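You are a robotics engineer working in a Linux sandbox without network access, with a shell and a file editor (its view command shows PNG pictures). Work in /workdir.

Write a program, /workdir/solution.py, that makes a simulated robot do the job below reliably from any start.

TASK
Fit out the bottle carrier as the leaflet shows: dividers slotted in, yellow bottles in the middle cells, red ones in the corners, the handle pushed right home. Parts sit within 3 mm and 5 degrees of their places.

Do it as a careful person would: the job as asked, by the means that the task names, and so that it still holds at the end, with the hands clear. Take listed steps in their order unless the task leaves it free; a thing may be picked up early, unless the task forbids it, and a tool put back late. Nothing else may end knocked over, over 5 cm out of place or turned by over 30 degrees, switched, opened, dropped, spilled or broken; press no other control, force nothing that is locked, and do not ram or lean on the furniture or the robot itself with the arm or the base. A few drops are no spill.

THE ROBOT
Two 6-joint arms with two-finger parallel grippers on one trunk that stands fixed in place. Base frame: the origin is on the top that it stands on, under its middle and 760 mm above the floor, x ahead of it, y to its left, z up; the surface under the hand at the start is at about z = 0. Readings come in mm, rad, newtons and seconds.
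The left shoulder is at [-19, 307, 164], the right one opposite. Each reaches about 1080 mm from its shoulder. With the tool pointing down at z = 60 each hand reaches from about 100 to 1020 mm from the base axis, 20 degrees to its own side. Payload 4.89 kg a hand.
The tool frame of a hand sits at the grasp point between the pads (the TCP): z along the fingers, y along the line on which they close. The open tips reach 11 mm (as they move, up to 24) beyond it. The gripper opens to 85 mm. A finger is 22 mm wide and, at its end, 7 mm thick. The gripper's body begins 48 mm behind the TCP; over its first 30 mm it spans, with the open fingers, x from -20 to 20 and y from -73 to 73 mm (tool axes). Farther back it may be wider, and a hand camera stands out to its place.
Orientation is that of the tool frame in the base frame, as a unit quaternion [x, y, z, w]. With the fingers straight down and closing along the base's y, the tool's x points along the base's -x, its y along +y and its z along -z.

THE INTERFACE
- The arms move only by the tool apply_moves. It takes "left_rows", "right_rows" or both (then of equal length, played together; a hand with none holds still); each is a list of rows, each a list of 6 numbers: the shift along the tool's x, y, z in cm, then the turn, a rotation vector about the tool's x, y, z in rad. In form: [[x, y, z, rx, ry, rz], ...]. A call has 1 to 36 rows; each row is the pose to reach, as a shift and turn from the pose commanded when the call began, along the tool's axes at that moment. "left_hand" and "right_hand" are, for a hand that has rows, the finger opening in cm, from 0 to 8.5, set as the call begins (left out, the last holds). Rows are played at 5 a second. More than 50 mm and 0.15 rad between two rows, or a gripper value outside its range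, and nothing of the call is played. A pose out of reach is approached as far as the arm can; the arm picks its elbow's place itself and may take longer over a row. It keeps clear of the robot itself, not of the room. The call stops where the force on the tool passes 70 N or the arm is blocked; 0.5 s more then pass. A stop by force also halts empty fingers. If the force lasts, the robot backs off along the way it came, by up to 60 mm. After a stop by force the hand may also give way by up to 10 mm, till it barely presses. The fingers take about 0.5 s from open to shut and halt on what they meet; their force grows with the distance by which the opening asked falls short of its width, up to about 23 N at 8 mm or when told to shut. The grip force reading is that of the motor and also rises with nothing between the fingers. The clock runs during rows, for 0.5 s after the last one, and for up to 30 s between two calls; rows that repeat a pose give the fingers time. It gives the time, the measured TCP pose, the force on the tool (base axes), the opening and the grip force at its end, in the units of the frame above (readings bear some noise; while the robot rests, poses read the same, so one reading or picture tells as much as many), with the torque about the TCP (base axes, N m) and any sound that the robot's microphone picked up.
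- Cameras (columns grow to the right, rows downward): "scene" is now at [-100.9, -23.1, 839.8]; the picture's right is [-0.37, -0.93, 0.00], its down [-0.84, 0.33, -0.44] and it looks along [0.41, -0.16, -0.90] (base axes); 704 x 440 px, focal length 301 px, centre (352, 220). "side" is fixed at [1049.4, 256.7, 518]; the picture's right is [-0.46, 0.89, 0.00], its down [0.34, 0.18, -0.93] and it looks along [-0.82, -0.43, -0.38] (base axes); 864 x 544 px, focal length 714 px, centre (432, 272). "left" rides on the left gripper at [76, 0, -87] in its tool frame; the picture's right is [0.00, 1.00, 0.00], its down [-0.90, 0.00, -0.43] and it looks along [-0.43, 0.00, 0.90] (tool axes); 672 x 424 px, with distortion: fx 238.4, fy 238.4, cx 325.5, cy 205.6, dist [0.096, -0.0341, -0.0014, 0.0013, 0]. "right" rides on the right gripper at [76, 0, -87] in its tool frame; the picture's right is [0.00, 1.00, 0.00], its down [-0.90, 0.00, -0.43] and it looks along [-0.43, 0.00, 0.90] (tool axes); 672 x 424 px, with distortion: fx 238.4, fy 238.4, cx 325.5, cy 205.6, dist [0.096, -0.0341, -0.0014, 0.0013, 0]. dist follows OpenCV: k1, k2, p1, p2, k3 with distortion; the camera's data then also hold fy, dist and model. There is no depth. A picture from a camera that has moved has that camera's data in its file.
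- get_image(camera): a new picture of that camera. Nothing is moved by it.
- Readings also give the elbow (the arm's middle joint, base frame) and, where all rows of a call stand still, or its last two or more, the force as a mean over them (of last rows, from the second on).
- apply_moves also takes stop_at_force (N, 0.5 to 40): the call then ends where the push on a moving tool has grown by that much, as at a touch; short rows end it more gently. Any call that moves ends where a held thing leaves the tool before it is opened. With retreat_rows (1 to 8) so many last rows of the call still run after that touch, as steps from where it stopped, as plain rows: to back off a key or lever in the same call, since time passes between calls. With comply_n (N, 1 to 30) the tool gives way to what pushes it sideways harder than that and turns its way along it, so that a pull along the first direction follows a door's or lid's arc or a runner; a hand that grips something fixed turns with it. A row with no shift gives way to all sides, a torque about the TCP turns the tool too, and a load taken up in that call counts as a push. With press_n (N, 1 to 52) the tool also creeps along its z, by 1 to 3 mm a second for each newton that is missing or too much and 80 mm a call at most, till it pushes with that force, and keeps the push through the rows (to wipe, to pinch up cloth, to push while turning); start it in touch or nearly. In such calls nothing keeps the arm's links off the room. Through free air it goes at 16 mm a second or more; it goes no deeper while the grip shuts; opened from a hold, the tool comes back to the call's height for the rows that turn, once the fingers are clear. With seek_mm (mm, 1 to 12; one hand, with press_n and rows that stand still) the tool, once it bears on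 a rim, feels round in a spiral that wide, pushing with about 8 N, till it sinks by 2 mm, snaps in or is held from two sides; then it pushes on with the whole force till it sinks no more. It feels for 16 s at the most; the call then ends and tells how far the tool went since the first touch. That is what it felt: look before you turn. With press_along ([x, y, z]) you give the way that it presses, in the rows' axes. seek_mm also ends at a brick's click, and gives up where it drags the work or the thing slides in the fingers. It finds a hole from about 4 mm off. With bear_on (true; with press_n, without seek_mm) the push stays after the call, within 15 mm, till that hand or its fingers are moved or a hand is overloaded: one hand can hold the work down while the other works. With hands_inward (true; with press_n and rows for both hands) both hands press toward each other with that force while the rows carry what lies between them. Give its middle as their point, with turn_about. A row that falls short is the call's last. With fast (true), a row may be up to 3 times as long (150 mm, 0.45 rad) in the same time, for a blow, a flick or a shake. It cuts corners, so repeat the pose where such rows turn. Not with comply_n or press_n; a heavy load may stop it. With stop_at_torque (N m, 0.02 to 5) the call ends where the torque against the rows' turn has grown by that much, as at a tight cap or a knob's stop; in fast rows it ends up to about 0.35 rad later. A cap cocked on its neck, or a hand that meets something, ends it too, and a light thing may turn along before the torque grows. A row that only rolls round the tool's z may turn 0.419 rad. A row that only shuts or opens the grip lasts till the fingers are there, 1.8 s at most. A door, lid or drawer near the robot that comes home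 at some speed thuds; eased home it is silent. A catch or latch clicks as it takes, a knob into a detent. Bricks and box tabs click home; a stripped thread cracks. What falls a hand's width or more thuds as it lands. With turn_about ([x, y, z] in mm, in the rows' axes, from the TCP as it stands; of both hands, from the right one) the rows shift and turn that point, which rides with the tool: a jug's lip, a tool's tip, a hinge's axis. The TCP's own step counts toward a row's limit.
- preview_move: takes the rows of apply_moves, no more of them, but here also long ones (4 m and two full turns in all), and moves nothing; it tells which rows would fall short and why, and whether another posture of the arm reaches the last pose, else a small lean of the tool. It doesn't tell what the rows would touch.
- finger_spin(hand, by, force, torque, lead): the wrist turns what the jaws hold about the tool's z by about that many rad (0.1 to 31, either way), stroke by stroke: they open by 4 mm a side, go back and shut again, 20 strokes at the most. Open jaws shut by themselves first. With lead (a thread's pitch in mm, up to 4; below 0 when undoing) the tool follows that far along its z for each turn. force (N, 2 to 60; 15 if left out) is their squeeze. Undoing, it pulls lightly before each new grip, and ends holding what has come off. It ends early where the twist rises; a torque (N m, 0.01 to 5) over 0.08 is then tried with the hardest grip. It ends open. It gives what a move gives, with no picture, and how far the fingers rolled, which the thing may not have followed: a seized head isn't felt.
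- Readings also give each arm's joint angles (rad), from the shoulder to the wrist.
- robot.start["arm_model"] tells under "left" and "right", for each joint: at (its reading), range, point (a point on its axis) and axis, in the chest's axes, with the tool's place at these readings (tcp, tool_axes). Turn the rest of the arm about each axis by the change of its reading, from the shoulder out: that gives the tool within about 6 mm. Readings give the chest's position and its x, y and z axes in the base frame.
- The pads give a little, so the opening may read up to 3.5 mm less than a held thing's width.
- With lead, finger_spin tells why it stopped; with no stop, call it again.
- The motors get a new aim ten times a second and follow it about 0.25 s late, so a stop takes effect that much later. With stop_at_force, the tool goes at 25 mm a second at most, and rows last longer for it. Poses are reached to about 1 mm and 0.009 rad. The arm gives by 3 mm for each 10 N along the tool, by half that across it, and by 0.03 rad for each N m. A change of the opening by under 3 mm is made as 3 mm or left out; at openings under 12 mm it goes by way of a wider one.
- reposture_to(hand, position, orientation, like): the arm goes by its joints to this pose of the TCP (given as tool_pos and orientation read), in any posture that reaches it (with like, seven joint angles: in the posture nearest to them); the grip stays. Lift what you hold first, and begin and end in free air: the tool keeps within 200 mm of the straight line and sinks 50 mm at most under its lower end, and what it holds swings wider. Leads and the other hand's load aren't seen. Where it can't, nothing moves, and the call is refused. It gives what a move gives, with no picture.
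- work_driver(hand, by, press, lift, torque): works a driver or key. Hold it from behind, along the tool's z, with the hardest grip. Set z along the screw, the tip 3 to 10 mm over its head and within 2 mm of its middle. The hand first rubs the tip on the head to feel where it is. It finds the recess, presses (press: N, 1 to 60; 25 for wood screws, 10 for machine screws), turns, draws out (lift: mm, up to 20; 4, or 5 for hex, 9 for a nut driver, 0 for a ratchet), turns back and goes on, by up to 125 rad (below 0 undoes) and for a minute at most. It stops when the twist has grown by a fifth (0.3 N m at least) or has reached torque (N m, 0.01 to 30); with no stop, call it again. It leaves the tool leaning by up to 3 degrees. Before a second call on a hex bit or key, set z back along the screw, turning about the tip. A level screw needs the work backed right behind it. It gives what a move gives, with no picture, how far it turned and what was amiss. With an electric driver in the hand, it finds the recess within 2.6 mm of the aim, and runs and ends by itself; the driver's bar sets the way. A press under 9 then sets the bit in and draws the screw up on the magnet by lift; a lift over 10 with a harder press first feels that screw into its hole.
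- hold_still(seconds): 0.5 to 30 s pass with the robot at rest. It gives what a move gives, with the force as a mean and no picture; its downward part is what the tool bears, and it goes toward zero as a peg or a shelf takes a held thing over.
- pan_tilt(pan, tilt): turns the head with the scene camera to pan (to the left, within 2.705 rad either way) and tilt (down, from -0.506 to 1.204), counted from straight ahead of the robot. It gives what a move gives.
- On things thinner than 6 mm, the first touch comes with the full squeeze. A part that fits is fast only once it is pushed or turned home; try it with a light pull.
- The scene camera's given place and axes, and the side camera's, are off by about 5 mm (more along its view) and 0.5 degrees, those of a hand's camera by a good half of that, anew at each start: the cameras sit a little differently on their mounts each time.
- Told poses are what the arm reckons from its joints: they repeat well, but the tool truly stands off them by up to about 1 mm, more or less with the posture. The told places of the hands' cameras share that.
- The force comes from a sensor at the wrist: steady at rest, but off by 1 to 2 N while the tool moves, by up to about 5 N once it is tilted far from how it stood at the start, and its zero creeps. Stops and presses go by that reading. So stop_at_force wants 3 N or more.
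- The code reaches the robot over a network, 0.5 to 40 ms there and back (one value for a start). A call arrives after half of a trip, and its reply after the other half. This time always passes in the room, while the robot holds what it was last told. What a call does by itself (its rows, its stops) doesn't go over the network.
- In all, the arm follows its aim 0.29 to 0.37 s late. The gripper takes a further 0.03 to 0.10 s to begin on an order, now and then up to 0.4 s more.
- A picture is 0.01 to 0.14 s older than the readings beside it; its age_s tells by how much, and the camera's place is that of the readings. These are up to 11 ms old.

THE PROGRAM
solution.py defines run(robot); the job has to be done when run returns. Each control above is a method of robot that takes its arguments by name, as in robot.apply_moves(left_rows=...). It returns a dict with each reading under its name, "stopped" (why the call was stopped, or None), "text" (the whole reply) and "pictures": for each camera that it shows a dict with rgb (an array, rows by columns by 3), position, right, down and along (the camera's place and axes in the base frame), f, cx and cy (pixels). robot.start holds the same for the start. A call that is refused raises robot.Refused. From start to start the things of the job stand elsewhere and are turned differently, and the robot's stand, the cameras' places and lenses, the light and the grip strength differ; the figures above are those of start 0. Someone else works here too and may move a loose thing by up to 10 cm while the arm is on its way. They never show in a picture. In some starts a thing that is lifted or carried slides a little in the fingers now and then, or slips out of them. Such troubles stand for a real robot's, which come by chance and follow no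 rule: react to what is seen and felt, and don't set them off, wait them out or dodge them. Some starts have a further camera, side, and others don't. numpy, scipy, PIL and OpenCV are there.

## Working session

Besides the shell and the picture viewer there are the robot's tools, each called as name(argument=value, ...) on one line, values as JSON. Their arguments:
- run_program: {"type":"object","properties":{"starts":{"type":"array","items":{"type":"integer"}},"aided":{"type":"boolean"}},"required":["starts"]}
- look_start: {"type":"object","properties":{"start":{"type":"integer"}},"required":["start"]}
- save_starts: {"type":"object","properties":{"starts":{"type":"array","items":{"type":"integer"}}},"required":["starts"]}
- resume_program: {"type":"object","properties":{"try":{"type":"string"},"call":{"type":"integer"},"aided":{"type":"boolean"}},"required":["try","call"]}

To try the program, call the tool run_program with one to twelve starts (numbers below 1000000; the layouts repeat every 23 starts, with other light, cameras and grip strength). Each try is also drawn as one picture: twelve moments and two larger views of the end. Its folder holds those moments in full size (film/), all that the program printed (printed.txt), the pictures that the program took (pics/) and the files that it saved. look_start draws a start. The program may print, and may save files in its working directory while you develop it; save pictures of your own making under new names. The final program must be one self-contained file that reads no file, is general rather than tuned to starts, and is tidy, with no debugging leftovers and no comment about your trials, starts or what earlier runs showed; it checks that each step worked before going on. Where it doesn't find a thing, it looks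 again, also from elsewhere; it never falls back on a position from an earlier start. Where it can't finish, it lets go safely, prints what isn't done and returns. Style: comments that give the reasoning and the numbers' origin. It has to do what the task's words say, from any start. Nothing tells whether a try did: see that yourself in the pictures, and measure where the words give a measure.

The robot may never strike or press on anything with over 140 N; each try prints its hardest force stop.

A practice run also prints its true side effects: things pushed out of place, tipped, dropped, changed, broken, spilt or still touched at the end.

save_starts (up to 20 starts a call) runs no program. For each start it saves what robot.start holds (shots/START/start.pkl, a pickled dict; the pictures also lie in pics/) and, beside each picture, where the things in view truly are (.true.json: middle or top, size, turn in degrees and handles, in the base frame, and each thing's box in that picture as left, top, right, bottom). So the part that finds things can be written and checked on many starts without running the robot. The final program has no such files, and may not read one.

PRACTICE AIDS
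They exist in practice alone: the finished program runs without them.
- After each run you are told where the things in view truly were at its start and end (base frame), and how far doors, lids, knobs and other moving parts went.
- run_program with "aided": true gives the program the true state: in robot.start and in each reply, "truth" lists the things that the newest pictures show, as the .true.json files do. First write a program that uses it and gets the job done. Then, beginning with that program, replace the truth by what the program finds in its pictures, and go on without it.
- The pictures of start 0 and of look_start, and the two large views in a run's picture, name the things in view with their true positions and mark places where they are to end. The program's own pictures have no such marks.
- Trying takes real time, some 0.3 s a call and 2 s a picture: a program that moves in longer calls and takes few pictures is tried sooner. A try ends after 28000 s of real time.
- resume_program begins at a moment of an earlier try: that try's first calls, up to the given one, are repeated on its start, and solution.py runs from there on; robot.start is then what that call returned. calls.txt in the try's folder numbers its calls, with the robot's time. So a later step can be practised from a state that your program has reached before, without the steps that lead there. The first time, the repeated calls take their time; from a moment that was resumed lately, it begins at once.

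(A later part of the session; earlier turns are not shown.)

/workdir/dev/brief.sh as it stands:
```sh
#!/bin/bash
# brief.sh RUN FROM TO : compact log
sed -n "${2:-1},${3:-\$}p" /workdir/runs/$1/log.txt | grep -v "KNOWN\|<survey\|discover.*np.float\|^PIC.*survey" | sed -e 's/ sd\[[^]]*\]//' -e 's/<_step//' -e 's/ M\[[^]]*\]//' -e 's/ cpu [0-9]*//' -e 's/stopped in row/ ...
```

```bash
cd /workdir/dev; W=200 ./brief.sh 044_start122 545 640 | grep -v "f carrier\|fit$"; W=200 ./brief.sh 044_start124 560 625 | grep -v "fit$"
```

```text
  r t544.5 n8 f12 p[258.1,-50.0,175.2] F[0.0,-1.9,-2.3] w26.4 leg<advance 
  r t545.9 n9 f8.0 p[258.1,-50.0,175.2] F[0.6,-1.7,-2.2] w26.4 leg<advance row 4: TOUCH
  r t547.7 n4 f p[258.0,-50.0,175.2] F[0.2,-1.6,0.5] w46.0 grip<release 
  r t549.7 n7 f p[258.3,-51.0,268.1] F[0.5,-1.5,-0.3] w46.0 rise 
PIC 071_shows right shows<settle
   f bottle s0.78 n92 [0.2,-0.2,1.0] ERR[-0.4,-0.0,-0.3] tilt 0/0.0 shows
SETTLED True
=== STEP ('handle',None) [-118.0,0.0,199.0]
CHOSE handle [165.0,150.0,31.0] 5.8 ('right',[-17.0,0.0,160.0],'lean',0.0)
  r t561.0 n23 f p[165.5,110.6,268.9] F[0.5,-1.4,0.7] w36.0 travel<reach<take 
PIC 072_review right review<reach<take
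  r t569.1 n10 f8.0 p[164.1,110.1,103.1] F[0.2,-1.1,0.8] w36.0 reach<take 
PIC 073_review right review<reach<take
  r t573.0 n8 f8.0 p[163.8,110.2,48.1] F[0.0,-1.4,1.1] w36.0 reach<take 
  r t574.6 n4 f p[163.7,110.2,48.1] F[0.0,-0.9,0.7] w15.6 grip<shut<take 
  r t576.6 n7 f p[163.5,109.9,94.2] F[0.5,-1.0,-0.4] w15.6 take 
  r t603.0 n30 f20.0 p[346.6,-216.7,214.9] F[0.6,-1.3,0.1] w15.6 travel<carry<arrive 
PIC 074_sight right sight<arrive
   f handle s0.74 n125 [-0.9,0.3,0.2,-0.0,2.3,0.2] ERR[-0.2,-0.4,1.1] tilt 87/87.5 measure_load
   f handle s0.76 n129 [-1.0,0.3,0.8,-0.0,2.9,0.2] ERR[-0.4,-0.4,0.2] tilt 87/86.9 measure_load
  r t612.4 n11 f6 p[279.2,-397.2,214.9] F[1.2,-1.1,0.1] w15.6 leg<advance 
PIC 075_sight right sight<leg<advance
   f handle s0.70 n131 [-0.0,-0.1,0.3,0.0,0.8,0.1] ERR[0.1,-0.3,-0.1] tilt 89/89.1 measure_load
   f handle s0.68 n132 [-0.0,-0.1,0.9,0.0,1.2,0.1] ERR[0.0,-0.3,-0.9] tilt 89/88.7 measure_load
  r t616.1 n8 f6 p[230.2,-398.0,216.4] F[5.3,-3.4,0.7] w15.6 leg<advance the right upper arm leant on something,up to 5 N
PIC 076_sight right sight<leg<advance
   f handle s0.67 n129 [0.5,0.3,0.4,-0.0,0.0,0.2] ERR[-0.5,-1.1,-0.3] tilt 90/90.1 measure_load
   f handle s0.67 n129 [0.5,0.3,0.6,-0.0,0.1,0.2] ERR[-0.5,-1.1,-0.6] tilt 90/90.0 measure_load
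  r t619.0 n7 f6 p[228.4,-362.5,215.9] F[1.3,-1.8,0.3] w15.6 leg<advance the right upper arm leant on something,up to 4 N
PIC 077_sight right sight<leg<advance
   f handle s0.61 n131 [-0.2,-0.1,0.2,0.0,0.0,-0.1] ERR[-0.7,-0.4,-1.0] tilt 91/90.1 measure_load
   f handle s0.64 n131 [-0.2,-0.1,0.4,0.0,0.1,-0.1] ERR[-0.7,-0.4,-1.2] tilt 91/90.0 measure_load
  r t625.4 n9 f6 p[227.8,-245.4,217.1] F[0.6,-1.3,0.5] w15.6 leg<advance 
PIC 078_sight right sight<leg<advance
   f handle s0.72 n112 [0.1,-0.0,0.1,-0.0,-0.3,-0.0] ERR[-0.3,-0.4,-0.6] tilt 91/90.5 measure_load
   f handle s0.75 n112 [0.2,-0.0,0.1,-0.0,-0.3,-0.0] ERR[-0.3,-0.5,-0.6] tilt 91/90.5 measure_load
  r t627.3 n4 f p[227.8,-245.4,217.1] F[1.0,-1.7,0.1] w40.4 grip<release 
  r t629.1 n6 f p[227.5,-245.5,267.8] F[1.1,-1.6,0.0] w40.4 rise 
  r t632.9 n16 f p[224.6,-130.9,299.4] F[0.9,-1.9,0.7] w40.4 travel<push_home<settle 
PIC 079_push_home right push_home<settle
  r t636.7 n16 f p[224.6,-166.3,299.9] F[0.8,-0.7,1.0] w40.4 travel<push_home<settle 
PIC 080_push_home right push_home<settle
   f handle s0.56 n260 [-20.1,-0.1,0.2,0.0,0.2] ERR[-0.3,-20.8,-1.6] tilt 90/90.0 push_home
   f handle s0.73 n298 [-0.2,-0.0,0.3,-0.0,0.2] ERR[-0.4,-0.7,-1.5] tilt 90/90.0 push_home
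   f handle s0.49 n314 [10.5,0.0,0.2,0.4,0.2] ERR[-0.5,28.6,-1.3] tilt 90/90.4 push_home
   f handle s0.40 n259 [-20.4,-0.1,0.1,-0.8,0.1] ERR[-0.6,96.5,-3.0] tilt 90/89.2 push_home
CHOSE handle [225.0,-206.0,198.0] 11.5 ('right',[-12.0,0.0,48.0],'lean',0.0)
  r t643.9 n28 f p[223.9,-132.9,280.3] F[0.3,-1.3,0.4] w32.4 travel<push_home<settle 
  r t647.5 n5 f8.0 p[223.8,-132.7,210.3] F[0.8,-1.1,1.1] w32.4 push_home<settle 
  r t649.1 n4 f p[223.8,-132.7,210.2] F[0.8,-0.8,0.8] w15.6 grip<shut<push_home 
  r t652.5 n8 f6 p[225.0,-83.4,209.8] F[0.9,-1.0,0.3] w15.6 leg<advance<push_home 
PIC 081_sight right sight<leg<advance
   f handle s0.60 n84 [0.2,-0.5,0.3,0.0,-0.3,0.0] ERR[-0.6,-1.3,-0.8] tilt 90/89.7 measure_load
   f handle s0.52 n85 [-4.2,-0.3,-2.4,0.0,1.9,0.1] ERR[-0.5,-5.5,-0.9] tilt 90/91.8 measure_load
  r t655.1 n7 f6 p[224.9,-58.0,210.7] F[0.8,-1.1,0.7] w15.6 leg<advance<push_home 
PIC 082_sight right sight<leg<advance
   f handle s0.64 n70 [0.2,-0.1,0.0,0.0,-0.3,0.0] ERR[-0.8,-0.6,-1.1] tilt 90/89.8 measure_load
   f handle s0.65 n70 [0.4,-0.1,-0.3,0.0,-0.1,0.0] ERR[-0.8,-0.4,-1.0] tilt 90/89.9 measure_load
  r t657.4 n7 f12 p[225.0,-46.9,210.7] F[0.7,-1.3,0.2] w15.6 leg<advance<push_home 
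  r t658.8 n7 f8.0 p[224.9,-46.3,210.6] F[0.7,-1.3,0.8] w15.6 leg<advance<push_home row 4: TOUCH
  r t660.3 n4 f p[224.9,-46.4,210.6] F[0.6,-1.3,0.4] w31.9 grip<release<push_home 
  r t662.1 n6 f p[224.7,-46.6,268.3] F[0.7,-1.0,-0.1] w31.9 rise<push_home<settle 
PIC 083_shows right shows<settle
   f handle s0.82 n108 [-0.4,0.3,0.0] ERR[-0.8,-0.8,-1.1] tilt 90/90.0 shows
  r t666.1 n16 f p[225.0,-131.9,299.7] F[0.7,-0.8,0.5] w31.9 travel<shows<settle 
PIC 084_shows right shows<settle
   f handle s0.75 n112 [-0.1,-1.7,0.1] ERR[-0.2,-2.1,-1.7] tilt 90/90.0 shows
  l t567.4 n4 f p[182.9,213.7,48.7] F[0.5,-0.3,0.6] w15.7 grip<shut<take 
  l t569.5 n7 f p[183.0,214.0,93.7] F[0.4,0.3,-0.9] w15.7 take 
  l t593.1 n28 f20.0 p[345.0,-117.3,215.2] F[0.2,0.0,-0.5] w15.7 travel<carry<arrive 
PIC 072_sight left sight<arrive
   f handle s0.81 n120 [-0.2,-0.5,0.4,0.0,-0.2,0.1] ERR[0.7,0.5,-0.6] tilt 90/89.8 measure_load
   f handle s0.84 n120 [-1.0,-0.5,0.7,0.0,-0.1,0.1] ERR[0.7,-0.3,-0.9] tilt 90/89.9 measure_load
  l t602.7 n11 f6 p[273.9,-296.7,215.8] F[0.3,0.6,-0.6] w15.7 leg<advance 
PIC 073_sight left sight<leg<advance
   f handle s0.62 n125 [-0.1,0.5,0.2,-0.0,-0.1,0.0] ERR[0.1,1.1,-0.0] tilt 90/89.9 measure_load
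   f handle s0.63 n125 [-0.3,0.5,0.3,-0.0,-0.1,0.0] ERR[0.1,0.8,-0.3] tilt 90/89.9 measure_load
  l t606.4 n8 f6 p[224.0,-296.5,216.3] F[0.5,0.0,-0.7] w15.7 leg<advance 
PIC 074_sight left sight<leg<advance
   f handle s0.47 n123 [0.0,-0.1,0.6,0.0,-1.3,-0.1] ERR[1.1,0.0,0.9] tilt 86/88.5 measure_load
   f handle s0.71 n127 [-0.2,-0.1,0.2,0.0,-3.4,-0.0] ERR[1.1,-0.6,-0.1] tilt 86/86.4 measure_load
  l t608.1 n4 f20.0 p[237.8,-297.1,220.5] F[0.1,-0.1,-0.9] w15.7 leg<advance 
  l t610.3 n7 f6 p[224.4,-297.1,220.1] F[1.0,-0.2,-0.2] w15.7 leg<advance 
PIC 075_sight left sight<leg<advance
   f handle s0.72 n123 [-0.0,-0.3,0.2,0.0,-0.2,-0.0] ERR[0.2,-0.0,-0.1] tilt 90/89.9 measure_load
   f handle s0.72 n123 [-0.2,-0.3,0.4,0.0,-0.4,-0.0] ERR[0.2,-0.1,-0.5] tilt 90/89.8 measure_load
  l t613.4 n7 f6 p[224.6,-261.4,219.8] F[0.9,-0.8,-1.3] w15.7 leg<advance 
PIC 076_sight left sight<leg<advance
   f handle s0.75 n127 [0.0,0.5,0.3,-0.0,-0.3,0.0] ERR[0.9,-0.4,-0.9] tilt 89/89.6 measure_load
   f handle s0.76 n128 [-0.1,0.5,0.5,-0.0,-0.5,0.0] ERR[0.9,-0.5,-1.3] tilt 89/89.4 measure_load
  l t619.2 n9 f6 p[224.9,-162.6,220.0] F[0.7,1.6,-4.2] w15.7 leg<advance row 8: TOUCH
PIC 077_sight left sight<leg<advance
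   f handle s0.72 n122 [-0.2,-0.2,-0.6,0.0,-1.6,-0.0] ERR[1.0,-0.8,0.3] tilt 88/88.7 measure_load
   f handle s0.71 n122 [0.1,-0.2,-0.5,0.0,-1.8,-0.0] ERR[1.0,-0.6,-0.0] tilt 88/88.4 measure_load
  l t620.9 n4 f20.0 p[225.1,-173.8,225.7] F[0.7,1.0,-4.8] w15.7 leg<advance 
  l t623.2 n7 f6 p[225.2,-156.6,223.7] F[0.5,2.5,-7.2] w15.7 leg<advance row 6: TOUCH
PIC 078_sight left sight<leg<advance
   f handle s0.33 n126 [0.0,0.1,0.4,-0.0,-0.7,0.1] ERR[1.2,-0.5,4.9] tilt 81/89.2 measure_load
   f handle s0.74 n116 [-0.4,0.2,0.1,0.0,-7.5,-0.1] ERR[1.1,-2.4,0.8] tilt 81/82.4 measure_load
  l t625.2 n5 f20.0 p[225.0,-172.8,219.0] F[0.6,0.3,0.2] w15.7 leg<advance 
  l t627.8 n7 f6 p[225.2,-146.7,217.5] F[0.7,-0.5,-0.6] w15.7 leg<advance 
PIC 079_sight left sight<leg<advance
   f handle s0.70 n118 [0.1,-0.1,0.2,0.0,-0.3,-0.0] ERR[0.3,-2.7,0.6] tilt 88/89.9 measure_load
   f handle s0.70 n118 [0.7,-0.1,0.3,0.0,-0.8,-0.0] ERR[0.3,-2.1,0.3] tilt 88/89.5 measure_load
  l t629.6 n4 f p[225.3,-146.6,217.4] F[0.5,-0.5,0.1] w40.3 grip<release 
  l t631.5 n6 f p[225.0,-146.5,268.2] F[0.7,-0.5,0.6] w40.3 rise 
  l t635.5 n16 f p[225.3,-30.6,299.2] F[-0.1,-0.2,0.7] w40.3 travel<push_home<settle 
PIC 080_push_home left push_home<settle
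  l t639.5 n16 f p[225.6,-65.3,300.0] F[0.1,0.5,-1.3] w40.3 travel<push_home<settle 
PIC 081_push_home left push_home<settle
   f handle s0.54 n249 [-2.9,-0.1,0.1,-0.1,-0.1] ERR[0.1,-37.7,-0.4] tilt 90/89.9 push_home
   f handle s0.75 n296 [-1.1,-0.2,0.2,0.1,-0.1] ERR[0.2,0.5,-0.4] tilt 90/90.1 push_home
   f handle s0.53 n313 [20.6,-0.2,0.1,0.2,-0.1] ERR[0.2,18.8,-0.3] tilt 90/90.2 push_home
   f handle s0.45 n254 [-20.2,-0.1,0.0,-0.4,-0.1] ERR[0.4,96.6,-1.1] tilt 90/89.6 push_home
CHOSE handle [225.0,-104.0,199.0] 11.8 ('left',[-12.0,0.0,48.0],'lean',0.0)
```

```bash
cd /workdir/dev; W=170 ./brief.sh 044_start133 128 170;  W=170 ./brief.sh 044_start132 140 166
```

```text
  l t179.6 n8 f20.0 p[410.6,-56.6,177.8] F[-1.5,-0.1,-0.7] w6.0 travel<carry<arrive 
PIC 020_sight left sight<arrive
   f short s0.83 n46 [0.2,-0.2,0.4,0.0,-0.1,-0.0] ERR[-1.0,0.4,0.3] tilt 0/0.1 dyaw 0.3 measure_load
   f short s0.83 n46 [0.2,-0.2,0.4,0.0,-0.1,-0.0] ERR[-1.1,0.4,0.3] tilt 0/0.0 dyaw 0.3 measure_load
   f carrier s0.77 n256 [-0.3,-0.4,0.3,-0.0] ERR[-1.0,-0.1,0.3] tilt 0/0.0 dyaw -0.0 fit
   f carrier s0.78 n256 [-0.4,-0.5,0.2,-0.0] ERR[-1.1,-0.0,0.2] tilt 0/0.0 dyaw -0.0 fit
  l t187.3 n10 f6 p[258.3,-55.8,177.9] F[-0.9,-0.3,-1.0] w6.0 leg<advance 
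PIC 021_sight left sight<leg<advance
   f short s0.91 n46 [-0.1,0.0,-0.0,0.0,-0.0,-0.0] ERR[-1.1,0.5,0.3] tilt 0/0.0 dyaw -0.2 measure_load
   f short s0.91 n46 [-0.1,0.0,-0.0,0.0,-0.0,-0.0] ERR[-1.1,0.5,0.3] tilt 0/0.0 dyaw -0.2 measure_load
   f carrier s0.81 n352 [-0.3,0.2,-0.3,-0.0] ERR[-0.9,0.2,-0.0] tilt 0/0.0 dyaw -0.0 fit
   f carrier s0.81 n352 [-0.4,0.2,-0.3,-0.0] ERR[-0.9,0.3,-0.0] tilt 0/0.0 dyaw -0.0 fit
  l t190.1 n10 f6 p[259.4,-48.8,177.3] F[-0.8,-0.3,-1.5] w6.0 leg<advance 
PIC 022_sight left sight<leg<advance
   f short s0.80 n46 [-0.0,0.1,0.5,-0.0,-0.0,0.0] ERR[-0.9,0.1,-0.8] tilt 0/0.2 dyaw -0.3 measure_load
   f short s0.82 n46 [-0.1,0.1,0.5,-0.0,0.0,0.0] ERR[-1.0,0.1,-0.8] tilt 0/0.2 dyaw -0.3 measure_load
   f carrier s0.79 n353 [-0.3,-0.1,-0.2,0.0] ERR[-0.9,0.5,-0.3] tilt 0/0.0 dyaw -0.0 fit
   f carrier s0.80 n353 [-0.3,-0.1,-0.2,0.0] ERR[-0.9,0.6,-0.3] tilt 0/0.0 dyaw -0.0 fit
  l t192.3 n7 f6 p[259.1,-48.8,165.4] F[-0.8,-0.5,-0.3] w6.0 leg<advance row 6: TOUCH
PIC 023_sight left sight<leg<advance
   f short s0.78 n46 [-0.6,0.1,0.7,0.0,1.9,-0.0] ERR[-1.0,0.2,-1.6] tilt 1/1.7 dyaw -0.3 measure_load
   f short s0.78 n46 [-0.1,0.0,-0.9,-0.0,1.5,0.0] ERR[-0.5,0.2,-0.2] tilt 1/1.3 dyaw -0.3 measure_load
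   f carrier s0.80 n345 [0.1,-0.3,0.5,-0.1] ERR[-1.2,0.4,0.2] tilt 0/0.0 dyaw -0.1 fit
   f carrier s0.80 n345 [0.1,-0.3,0.5,-0.1] ERR[-1.2,0.4,0.2] tilt 0/0.0 dyaw -0.1 fit
  l t194.0 n4 f20.0 p[260.3,-48.7,178.9] F[-0.4,-0.6,-0.8] w6.0 leg<advance 
  l t196.1 n7 f6 p[259.3,-48.4,165.7] F[-0.5,-0.4,-1.0] w6.0 leg<advance row 6: TOUCH
PIC 024_sight left sight<leg<advance
   f short s0.80 n45 [-0.0,-0.1,0.1,0.0,0.5,-0.0] ERR[-2.0,0.4,-1.2] tilt 0/0.6 dyaw 0.3 measure_load
   f short s0.80 n46 [0.4,-0.1,-1.5,0.0,-0.4,-0.0] ERR[-1.2,0.4,-0.0] tilt 0/0.4 dyaw 0.3 measure_load
   f carrier s0.80 n345 [0.2,0.5,-0.0,0.1] ERR[-0.7,0.2,0.2] tilt 0/0.0 dyaw 0.0 fit
   f carrier s0.80 n345 [0.3,0.5,-0.0,0.1] ERR[-0.7,0.2,0.2] tilt 0/0.0 dyaw 0.0 fit
  l t197.8 n4 f20.0 p[258.5,-48.6,179.3] F[-1.0,-0.6,-1.4] w6.0 leg<advance 
  l t200.1 n7 f6 p[258.3,-48.3,156.8] F[-1.2,-0.2,-1.0] w6.0 leg<advance 
PIC 025_sight left sight<leg<advance
   f short s0.89 n45 [-0.3,0.0,0.3,0.0,-0.1,-0.0] ERR[-1.5,0.3,-0.8] tilt 1/0.4 dyaw -0.0 measure_load
   f short s0.84 n46 [0.2,0.0,-1.3,0.0,-0.9,-0.0] ERR[-0.7,0.3,0.4] tilt 1/1.0 dyaw -0.0 measure_load
   f carrier s0.82 n336 [-0.0,0.1,-0.2,0.0] ERR[-0.6,0.2,-0.0] tilt 0/0.0 dyaw 0.0 fit
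   f carrier s0.81 n336 [-0.0,0.1,-0.2,0.0] ERR[-0.6,0.2,-0.0] tilt 0/0.0 dyaw 0.0 fit
  l t204.3 n8 f12 p[258.4,-48.5,94.5] F[-0.8,-0.3,-0.5] w6.0 leg<advance 
  l t206.1 n6 f8.0 p[259.2,-48.9,92.8] F[-0.7,-0.5,0.0] w6.0 leg<advance row 6: TOUCH
  l t207.7 n4 f p[259.2,-48.9,92.7] F[-1.0,-0.3,-0.3] w16.0 grip<release 
  l t210.5 n11 f p[259.3,-48.6,267.9] F[-0.8,-0.6,-0.9] w16.0 rise 
  l t213.6 n12 f p[224.3,-48.9,267.6] F[-0.3,-0.5,-0.4] w0.0 travel<press<press_down 
  l t198.5 n10 f6 p[258.8,-147.5,177.9] F[1.6,-1.5,-1.8] w6.0 leg<advance 
PIC 022_sight left sight<leg<advance
   f short s0.84 n46 [0.1,0.0,-0.3,0.0,0.5,-0.0] ERR[-1.2,-0.4,0.0] tilt 0/0.5 dyaw 0.0 measure_load
   f short s0.84 n46 [0.1,0.0,-0.3,0.0,0.5,-0.0] ERR[-1.2,-0.4,0.0] tilt 0/0.5 dyaw 0.0 measure_load
   f carrier s0.81 n346 [0.2,-0.1,0.1,-0.0] ERR[-1.4,0.4,0.3] tilt 0/0.0 dyaw 0.0 fit
   f carrier s0.82 n346 [0.2,-0.1,0.1,-0.0] ERR[-1.4,0.4,0.3] tilt 0/0.0 dyaw 0.0 fit
  l t200.8 n7 f6 p[257.7,-147.7,165.1] F[2.4,-0.3,-0.9] w6.0 leg<advance row 6: TOUCH
PIC 023_sight left sight<leg<advance
   f short s0.78 n46 [-0.1,0.1,-0.6,-0.0,1.1,0.0] ERR[-1.2,-0.5,-0.0] tilt 1/1.1 dyaw 0.1 measure_load
   f short s0.84 n46 [-0.6,0.1,1.1,-0.0,2.0,0.0] ERR[-2.0,-0.5,-1.2] tilt 1/2.0 dyaw 0.1 measure_load
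   f carrier s0.79 n341 [0.1,0.1,0.1,0.0] ERR[-1.3,0.3,0.4] tilt 0/0.0 dyaw 0.0 fit
   f carrier s0.79 n341 [0.1,0.1,0.1,0.0] ERR[-1.3,0.3,0.4] tilt 0/0.0 dyaw 0.0 fit
  l t202.6 n4 f20.0 p[259.7,-147.7,179.0] F[1.0,0.4,-0.9] w6.0 leg<advance 
  l t204.7 n7 f6 p[259.6,-148.0,166.7] F[2.0,-0.4,-0.5] w6.0 leg<advance row 6: TOUCH
PIC 024_sight left sight<leg<advance
   f short s0.88 n46 [-0.2,-0.0,0.2,0.0,-0.5,-0.0] ERR[-1.5,0.1,-1.2] tilt 1/0.4 dyaw 0.2 measure_load
   f short s0.88 n46 [0.3,-0.0,-1.3,0.0,-1.3,-0.0] ERR[-0.7,0.1,-0.2] tilt 1/1.2 dyaw 0.2 measure_load
   f carrier s0.81 n347 [0.1,0.0,-0.2,-0.0] ERR[-1.3,0.3,0.2] tilt 0/0.0 dyaw 0.0 fit
   f carrier s0.81 n347 [0.1,0.0,-0.2,-0.0] ERR[-1.3,0.3,0.2] tilt 0/0.0 dyaw 0.0 fit
  l t206.5 n4 f20.0 p[256.5,-147.8,178.9] F[1.9,-0.2,-1.4] w6.0 leg<advance 
  l t208.9 n7 f6 p[257.0,-148.0,156.2] F[1.7,-0.4,-0.8] w6.0 leg<advance 
PIC 025_sight left sight<leg<advance
   f short s0.88 n46 [0.1,0.0,0.0,0.0,0.0,-0.0] ERR[-1.5,0.2,-1.4] tilt 1/0.1 dyaw 0.0 measure_load
   f short s0.88 n46 [0.6,0.1,-1.4,0.0,-0.8,-0.0] ERR[-0.8,0.2,-0.4] tilt 1/0.7 dyaw 0.0 measure_load
   f carrier s0.80 n334 [-0.1,0.1,0.0,0.0] ERR[-1.2,0.3,0.2] tilt 0/0.0 dyaw 0.0 fit
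   f carrier s0.80 n334 [-0.1,0.1,0.0,0.0] ERR[-1.2,0.4,0.2] tilt 0/0.0 dyaw 0.0 fit
  l t213.2 n8 f12 p[257.3,-147.7,94.0] F[1.9,-0.3,-0.2] w6.0 leg<advance 
```

```bash
cd /workdir; cp -r src src_v7; wc -l src/*; ls runs | tail -15; ls dev | head -100
```

```text
   122 src/a_geometry.py
    93 src/b_parts.py
   162 src/c_arm.py
   241 src/d_motion.py
   309 src/e_vision.py
   158 src/f_finding.py
   194 src/g_scene.py
   190 src/h_ways.py
   438 src/i_job.py
  1907 total
043_start117
043_start118
043_start119
044_start120
044_start122
044_start123
044_start124
044_start125
044_start126
044_start127
044_start128
044_start129
044_start131
044_start132
044_start133
base0.py
bh.pkl
bh2.pkl
bh3.pkl
brief.sh
build.py
dbg.py
e.py
e1.py
e2.py
e3.py
e4.py
e5.py
e6.py
e7.py
e8.py
exp1.py
exp2.py
exp3.py
f1.txt
f2.txt
fake.py
fakerun.py
geo.py
lg.sh
lib.py
m.png
m2.png
q.py
reach.py
resume.py
show.py
state.py
sub.py
survey.py
t_a.py
t_b2.py
t_b3.py
t_b4.py
t_b5.py
t_b6.py
t_bh.py
t_bot.py
t_c.py
t_cal.py
t_cal2.py
t_cal3.py
t_cal4.py
t_car.py
t_deep.py
t_dims.py
t_disc.py
t_fall.py
t_fall2.py
t_find.py
t_h.py
t_hand.py
t_head.py
t_hh.py
t_hl.py
t_k.py
t_lean.py
t_lie.py
t_lie2.py
t_mask.py
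t_mk.py
t_out.py
t_post.py
t_prof.py
t_res.py
t_ring.py
t_rod.py
t_seat.py
t_sh.py
t_sl.py
t_strip.py
t_sup.py
t_thr.py
t_tilt.py
t_tol.py
t_tol2.py
t_tol3.py
t_x.py
t_x2.py
t_yaw.py
tail.py
truth.py
v.py
v2.py
v3.py
x_bias.py
x_div.py
x_drop.py
x_flat.py
x_fore.py
x_go.py
x_look.py
x_reach.py
x_short.py
```

```bash
cd /workdir; cat src/a_geometry.py src/b_parts.py src/c_arm.py
```

```text
from collections import namedtuple
from functools import cached_property, lru_cache, partial
from itertools import combinations_with_replacement, islice, product

import cv2
import numpy as np
from scipy.spatial import ConvexHull
from scipy.spatial.distance import cdist
from scipy.spatial.transform import Rotation

# ------------------------------------------------------------------ poses
# A pose is a 4 x 4 matrix in mm; angles are in degrees unless they are rotation vectors.

X, Y, Z = np.eye(3)


def unit(v):
    v = np.asarray(v, float)
    return v / np.maximum(np.linalg.norm(v, axis=-1, keepdims=True), 1e-12)


def cross(a, b):
    return np.array([a[1] * b[2] - a[2] * b[1], a[2] * b[0] - a[0] * b[2], a[0] * b[1] - a[1] * b[0]])


def pose(position=(0, 0, 0), axes=np.eye(3)):
    T = np.eye(4)
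    T[:3, :3], T[:3, 3] = axes, position
    return T


def shift(x=0.0, y=0.0, z=0.0):
    return pose((x, y, z))


def rotation(vector):
    return cv2.Rodrigues(np.array(vector, float))[0]


def rotation_vector(R):
    return Rotation.from_matrix(R[:3, :3]).as_rotvec()


def turn(axis, degrees):
    return pose(axes=rotation(unit(axis) * np.radians(degrees)))


def inverse(T):
    # Not by transposing: that would triple the rounding error each time that a pose is refitted about its own axes.
    return np.linalg.inv(T)


def place(T, points):
    return np.asarray(points, float) @ T[:3, :3].T + T[:3, 3]


def heading(v):
    return np.degrees(np.arctan2(v[1], v[0]))


def angle_between(a, b):
    return np.degrees(np.arccos(np.clip(unit(a) @ unit(b), -1, 1)))


def gap(A, B):
    """How far apart two poses are: (mm, degrees)."""
    return np.linalg.norm(A[:3, 3] - B[:3, 3]), np.degrees(np.linalg.norm(rotation_vector(A[:3, :3].T @ B[:3, :3])))


def close(A, B, limits):
    return np.all(np.less(gap(A, B), limits))


def hand_down(position, yaw=0.0, lean=0.0, roll=0.0):
    """Fingers down. At yaw 0 they close along y and the camera is on the -x side; lean > 0 lifts the camera."""
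    return pose(position) @ turn(Z, yaw) @ turn(Y, 180 + lean) @ turn(X, roll)


# ------------------------------------------------------------------ shapes


class Solid:
    """A convex body, as its face planes (n . p + d <= 0 inside) and its corners."""

    def __init__(self, corners):
        hull = ConvexHull(corners)
        self.corners = np.asarray(corners, float)[hull.vertices]
        self.planes = np.unique(hull.equations.round(6) + 0.0, axis=0)
        # Planes that only touch its edges and corners make distances nearly exact there, too.
        normals = self.planes[:, :3]
        if len(normals) <= 10:
            sums = np.array([sum(some) for count in (2, 3) for some in combinations_with_replacement(normals, count)])
            normals = np.unique(unit(sums[np.linalg.norm(sums, axis=1) > 0.1]).round(6) + 0.0, axis=0)
        self.bounds = np.c_[normals, -(normals @ self.corners.T).max(1)]
        self.middle = (self.corners.min(0) + self.corners.max(0)) / 2
        self.radius = np.linalg.norm(self.corners - self.middle, axis=1).max()

    def distance(self, points):
        """Never more than the true distance; below zero inside."""
        return (points @ self.bounds[:, :3].T + self.bounds[:, 3]).max(-1)

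    def hides(self, eye, points, skin):
        """Which points lie behind this body, grown by skin, as seen from the eye."""
        rays = points - eye
        start = self.planes[:, :3] @ eye + self.planes[:, 3] - skin
        rate = rays @ self.planes[:, :3].T
        rate[np.abs(rate) < 1e-9] = 1e-9
        crossing = -start / rate
        enter = np.where(rate < 0, crossing, 0).max(1)
        leave = np.where(rate > 0, crossing, 1).min(1)
        return np.maximum(enter, 0) < np.minimum(leave, 1)


def box(xs, ys, zs):
    return Solid([(x, y, z) for x in xs for y in ys for z in zs])


def lathe(profile, sides=12):
    """A convex body of revolution about z from (radius, z) pairs; its flats touch the true surface."""
    a = np.arange(sides) * 2 * np.pi / sides
    return Solid([(r / np.cos(np.pi / sides) * c, r / np.cos(np.pi / sides) * s, z)
                  for r, z in profile for c, s in zip(np.cos(a), np.sin(a))])
# ------------------------------------------------------------------ the parts
# All sizes were measured on the parts themselves. Each part's origin is the middle of its foot, its x runs
# along its length. The handle's origin is its tip, and its z runs towards the knob.

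FLOOR = 8.0             # top of the carrier's bottom
WALL_TOP = 82.0
END_INNER, END_OUTER, END_TOP = 96.0, 106.0, 220.0
HALF_INNER, HALF_OUTER = 63.0, 71.0
END_SHAPE = [(71, 0), (71, 82), (22, 179.5), (22, 212), (14, 220)]  # an end board's half width over its height
HOLE_HEIGHT = 199.0
CELL = 66.0             # 60 mm cell + 6 mm divider
SHEET, CHAMFER = 6.0, 2.0
SLOT_WIDTH, SLOT_DEPTH = 7.0, 38.0
SHEET_SIZE = {"long": (191.0, 75.0), "short": (125.0, 92.0)}
SLOTS = {"long": (-CELL / 2, CELL / 2), "short": (0.0,)}
BOTTLE_RADIUS, BOTTLE_HEIGHT, CAP_RADIUS, CAP_FOOT, LIQUID_TOP = 28.0, 165.0, 15.4, 150.0, 108.0
ROD_RADIUS, ROD_LENGTH, KNOB_RADIUS, HANDLE_LENGTH = 8.0, 224.0, 13.0, 242.0
BOARD_TOP = 14.0        # the two boards on which the parts are laid out
CLIP_TOP = 38.0         # of the clips in which the dividers stand
CRADLE = 31.0           # height of the handle's axis on its board

# Turned shapes as (radius, z) from bottom to top. Above its filling the bottle's glass hardly shows.
FILLING = [(25, 0), (BOTTLE_RADIUS, 3), (BOTTLE_RADIUS, 86), (24, 97), (19.4, LIQUID_TOP)]
CAP = [(CAP_RADIUS, CAP_FOOT), (CAP_RADIUS, BOTTLE_HEIGHT)]
ROD = [(ROD_RADIUS - 3, 0), (ROD_RADIUS, 3), (ROD_RADIUS, ROD_LENGTH)]
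KNOB = [(KNOB_RADIUS, ROD_LENGTH), (KNOB_RADIUS, HANDLE_LENGTH - 4), (KNOB_RADIUS - 4, HANDLE_LENGTH)]
TURNED = {"bottle": (FILLING, CAP), "handle": (ROD, KNOB)}
# Seen from its side, as when it lies, none of the glass shows: the outline is that of the filling alone.
BARE_FILLING = [(25.8, 4), (26.8, 10), (26.8, 85), *FILLING[3:]]


def carrier_solids():
    solids = [box((-END_INNER, END_INNER), (-HALF_INNER, HALF_INNER), (0, FLOOR))]
    for s in (-1, 1):
        xs = (s * END_INNER, s * END_OUTER)
        solids.append(box((-END_INNER, END_INNER), (s * HALF_INNER, s * HALF_OUTER), (0, WALL_TOP)))
        solids.append(Solid([(x, t * y, z) for x in xs for t in (-1, 1) for y, z in END_SHAPE[:3]]))
        solids.append(Solid([(x, t * y, z) for x in xs for t in (-1, 1) for y, z in END_SHAPE[2:]]))
    return solids


def leaves(kind):
    """A divider's stretches between its slots, each as the (x, z) of its eight corners, anticlockwise from the foot."""
    length, height = SHEET_SIZE[kind]
    cuts = [-length / 2, *(slot + s * SLOT_WIDTH / 2 for slot in SLOTS[kind] for s in (-1, 1)), length / 2]
    return [[(a + CHAMFER, 0), (b - CHAMFER, 0), (b, CHAMFER), (b, height - CHAMFER), (b - CHAMFER, height),
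             (a + CHAMFER, height), (a, height - CHAMFER), (a, CHAMFER)] for a, b in zip(cuts[::2], cuts[1::2])]


def sheet_solids(kind):
    height = SHEET_SIZE[kind][1]
    web = (0, height - SLOT_DEPTH) if kind == "long" else (SLOT_DEPTH, height - CHAMFER)
    return [*(Solid([(x, s * SHEET / 2, z) for x, z in leaf for s in (-1, 1)]) for leaf in leaves(kind)),
            box((SLOTS[kind][0] - SLOT_WIDTH, SLOTS[kind][-1] + SLOT_WIDTH), (-SHEET / 2, SHEET / 2), web)]


SOLIDS = {
    "carrier": carrier_solids(),
    "long": sheet_solids("long"),
    "short": sheet_solids("short"),
    "bottle": [lathe([(28, 0), (28, 90), (24, 108), (14, 136)]), lathe([(16, 136), (16, BOTTLE_HEIGHT)])],
    "handle": [lathe(ROD), lathe(KNOB)],
    # The trunk's foot and the head's mast. Then bounds for what is not measured: the wall on the left, and at the
    # table's far side the leaflet, which leans back on its easel, and the tableware.
    "fixtures": [box((-130, 80), (-60, 60), (0, 115)),
                 Solid([(x + dx, dy, z) for x, z in ((0, 100), (-110, 900)) for dx in (-25, 25) for dy in (-25, 25)]),
                 box((-800, 1200), (620, 900), (0, 1300)),
                 Solid([(x, y, z) for x, z in ((490, 70), (585, 270), (700, 270), (700, 70)) for y in (-900, -150)]),
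                 box((525, 700), (45, 620), (0, 95)), box((555, 700), (170, 620), (0, 215))],
}
# What blocks the view: the same bodies, but of turned parts only a core that leaves their own outline free.
OPAQUE = SOLIDS | {kind: [lathe([(0.92 * r, z) for r, z in shape]) for shape in shapes] for kind, shapes in TURNED.items()}
OPAQUE["fixtures"] = SOLIDS["fixtures"][:1]     # not the mast, as the head's camera sits on its top


class Thing:
    """Something that has been located."""

    def __init__(self, kind, where, colour=None):
        self.kind, self.pose, self.colour = kind, where, colour


def middle(thing):
    corners = np.vstack([solid.corners for solid in SOLIDS[thing.kind]])
    return place(thing.pose, (corners.min(0) + corners.max(0)) / 2)


def upright(thing):
    return angle_between(thing.pose[:3, 2], Z) < 10


def on_end(thing):
    return thing.kind in SHEET_SIZE and abs(thing.pose[2, 0]) > 0.9
# ------------------------------------------------------------------ the arms

HANDS = ("left", "right")
SIDE = {"left": 1, "right": -1}
OTHER = {"left": "right", "right": "left"}


def beads(a, b, radius, spacing):
    """Balls (x, y, z, radius) in a row from a to b."""
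    n = max(2, int(np.ceil(np.linalg.norm(np.subtract(b, a)) / spacing)) + 1)
    return np.c_[np.linspace(a, b, n), np.full(n, radius)]


def place_balls(T, balls):
    return np.c_[place(T, balls[:, :3]), balls[:, 3]]


def lowest(balls):
    return (balls[:, 2] - balls[:, 3]).min()


def tip_reach(opening):
    """How far the finger tips reach beyond the TCP: 24 mm shut, 11 mm open."""
    return 24 - 13 * (opening / 85) ** 2.5


def finger_balls(opening):
    """The two finger tips: 22 mm wide, 7 mm thick at the end and 14 mm thick from 6 mm further up."""
    tip, w = tip_reach(opening), opening / 2
    rows = [beads((x, s * (w + 3.5), tip - 3), (x, s * (w + 3.5), tip - 35), 3.5, 6) for s in (-1, 1) for x in (-7.5, 0, 7.5)]
    rows += [beads((0, s * (w + 8), tip - 12), (0, s * (w + 8), tip - 40), 7, 7) for s in (-1, 1)]
    return np.vstack(rows)


def hand_balls(opening):
    """The gripper behind its finger tips, with the camera on +x and the plug housing on -x."""
    tip, w = tip_reach(opening), opening / 2
    knuckle = np.array([0, 57 + 9 * (opening / 85) ** 0.7, -66 - 22 * opening / 85])
    rows = []
    for s in (-1, 1):
        mirror = np.array([1, s, 1])
        for x in (-7, 7):
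            rows.append(beads(mirror * (x, w + 8, tip - 46), mirror * (x, w + 24, tip - 51), 8, 8))
            rows.append(beads(mirror * (1.5 * x, w + 12, tip - 52), mirror * (1.5 * x, 16, -76), 10, 10))
            rows.append(beads(mirror * (x, w + 26, tip - 52), mirror * knuckle + (x, 0, 0), 8, 9))
            rows.append(beads(mirror * (1.8 * x, 4, -62), mirror * (1.8 * x, 14, -62), 9, 10))
        rows.append(beads(mirror * knuckle, mirror * (0, 30, -90), 10, 10))
        rows.append(beads(mirror * (0, 8, -68), mirror * (0, 26, -92), 19, 12))
        rows.append(beads((-46, 6 * s, -95), (-46, 6 * s, -115), 14, 10))
        rows.append(beads((76, 5 * s, -100), (87, 5 * s, -104), 17, 10))
        rows.append(beads((20, 20 * s, -118), (-20, 20 * s, -118), 15, 13))
    rows += [beads((35, 0, -124), (72, 0, -108), 9, 10), beads((0, 0, -135), (0, 0, -200), 39, 16)]
    return np.vstack(rows)


@lru_cache(maxsize=None)
def gripper_balls(opening):
    return np.vstack([finger_balls(opening), hand_balls(opening)])


def sheet_balls(size):
    return np.vstack([beads((3 - size[0] / 2, 0, z), (size[0] / 2 - 3, 0, z), 3, 9) for z in np.linspace(3, size[1] - 3, 4)])


PART_BALLS = {
    "long": sheet_balls(SHEET_SIZE["long"]),
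    "short": sheet_balls(SHEET_SIZE["short"]),
    "bottle": np.vstack([beads((0, 0, 28), (0, 0, 88), 28, 12), beads((0, 0, 120), (0, 0, 150), 16, 10),
                         [(21 * np.cos(a), 21 * np.sin(a), 7, 7) for a in np.arange(12) * np.pi / 6]]),
    "handle": np.vstack([beads((0, 0, 8), (0, 0, ROD_LENGTH), ROD_RADIUS, 10), [(0, 0, 231, KNOB_RADIUS)]]),
}


class Arm:
    """Kinematics of one arm in its usual posture (elbow up, wrist ahead), sized from robot.start["arm_model"]."""

    def __init__(self, hand, model, chest):
        self.side = SIDE[hand]
        points, axes = np.array(model["point"]), np.array(model["axis"])
        self.base = points[0] + chest
        self.range = np.delete(np.array(model["range"]), 2, axis=0)
        across = unit(axes[1])
        self.upper = np.linalg.norm(np.cross(points[3] - points[1], across))
        self.fore = np.linalg.norm(np.cross(points[4] - points[3], across))
        self.shoulder_out, self.fore_out, self.wrist_out = (abs((points[k] - points[0]) @ across) for k in (1, 4, 5))
        self.wrist = abs((points[6] - points[5]) @ axes[5])
        self.hand = abs((np.array(model["tcp"]) - points[5]) @ axes[6])

    def frame(self, pan):
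        """The arm's forward direction and the direction in which its shoulder stands out."""
        h = -self.side * pan
        return np.array([np.cos(h), np.sin(h), 0]), self.side * np.array([np.sin(h), -np.cos(h), 0])

    def joints(self, T, spare=0.4):
        """The six joint angles for this tool pose, or None where it is out of reach or near a joint's end.

        spare scales the margins: plans ask for all of them, so that small corrections later stay within reach."""
        along = T[:3, 2]
        centre = T[:3, 3] - self.hand * along - self.base
        reach = np.hypot(*centre[:2])
        if reach < self.wrist_out + 25 * spare:
            return None
        pan = -self.side * np.arctan2(centre[1], centre[0]) - np.arcsin(self.wrist_out / reach)
        ahead, out = self.frame(pan)
        if abs(along @ out) > 1 - 0.07 * spare:     # up to 20 degrees from the wrist's singular posture
            return None
        link = unit(-self.side * cross(along, out))
        forward, up = (centre - self.wrist * link) @ ahead, centre[2] - self.wrist * link[2]
        cosine = (forward ** 2 + up ** 2 - self.upper ** 2 - self.fore ** 2) / (2 * self.upper * self.fore)
        if abs(cosine) > 1 - 0.05 * spare:          # up to 18 degrees from a straight or folded elbow
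            return None
        elbow = np.arccos(cosine)
        lift = np.arctan2(forward, up) - np.arctan2(self.fore * np.sin(elbow), self.upper + self.fore * cosine)
        pitch = lift + elbow - np.arctan2(link @ ahead, link[2]) + np.pi / 2
        roll = -self.side * np.arctan2(T[:3, 1] @ link, -T[:3, 0] @ link)
        q = np.array([pan, lift, elbow, pitch, np.arccos(along @ out), roll])
        return q if np.all((q > self.range[:, 0] + 0.08 * spare) & (q < self.range[:, 1] - 0.08 * spare)) else None

    def reaches(self, poses, spare):
        return all(self.joints(T, spare) is not None for T in poses)

    def skeleton(self, q):
        """The direction in which the shoulder stands out, the elbow, the forearm's end and the wrist link's direction."""
        ahead, out = self.frame(q[0])
        elbow = self.base + self.upper * (np.sin(q[1]) * ahead + np.cos(q[1]) * Z)
        end = elbow + self.fore * (np.sin(q[1] + q[2]) * ahead + np.cos(q[1] + q[2]) * Z)
        slope = q[1] + q[2] - q[3] + np.pi / 2
        return out, elbow, end, np.sin(slope) * ahead + np.cos(slope) * Z

    def tool(self, q):
        out, _, end, link = self.skeleton(q)
        along = np.cos(q[4]) * out - self.side * np.sin(q[4]) * cross(out, link)
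        y = -self.side * np.sin(q[5]) * link - np.cos(q[5]) * cross(along, link)
        return pose(end + self.wrist_out * out + self.wrist * link + self.hand * along, np.array([cross(y, along), y, along]).T)

    def links(self, q):
        """Balls that cover the arm (radii of a UR5e's housings): foot to elbow, and forearm to wrist."""
        out, elbow, end, link = self.skeleton(q)
        wrist = end + self.wrist_out * out
        inner = [beads(self.base * (1, 1, 0) + 60 * Z, self.base + 15 * Z, 64, 40),
                 beads(self.base, self.base + (self.shoulder_out + 20) * out, 62, 25),
                 beads(self.base + self.shoulder_out * out, elbow + self.shoulder_out * out, 52, 40),
                 beads(elbow + 15 * out, elbow + (self.shoulder_out + 10) * out, 60, 40)]
        outer = [beads(elbow + self.fore_out * out, end + self.fore_out * out, 42, 35),
                 beads(end - 15 * out, wrist, 43, 30), beads(wrist - 15 * link, wrist + self.wrist * link, 43, 30)]
        return np.vstack(inner), np.vstack(outer)


def clearance(balls, things, beyond=60.0):
    """The least distance from the balls to the things; beyond where all are farther."""
    least = beyond
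    for thing in things:
        local = (balls[:, :3] - thing.pose[:3, 3]) @ thing.pose[:3, :3]
        for solid in SOLIDS[thing.kind]:
            near = np.linalg.norm(local - solid.middle, axis=1) - balls[:, 3] - solid.radius < least
            if near.any():
                least = min(least, (solid.distance(local[near]) - balls[near, 3]).min())
    return least


def ball_gap(a, b):
    return (cdist(a[:, :3], b[:, :3]) - a[:, None, 3] - b[None, :, 3]).min()
```

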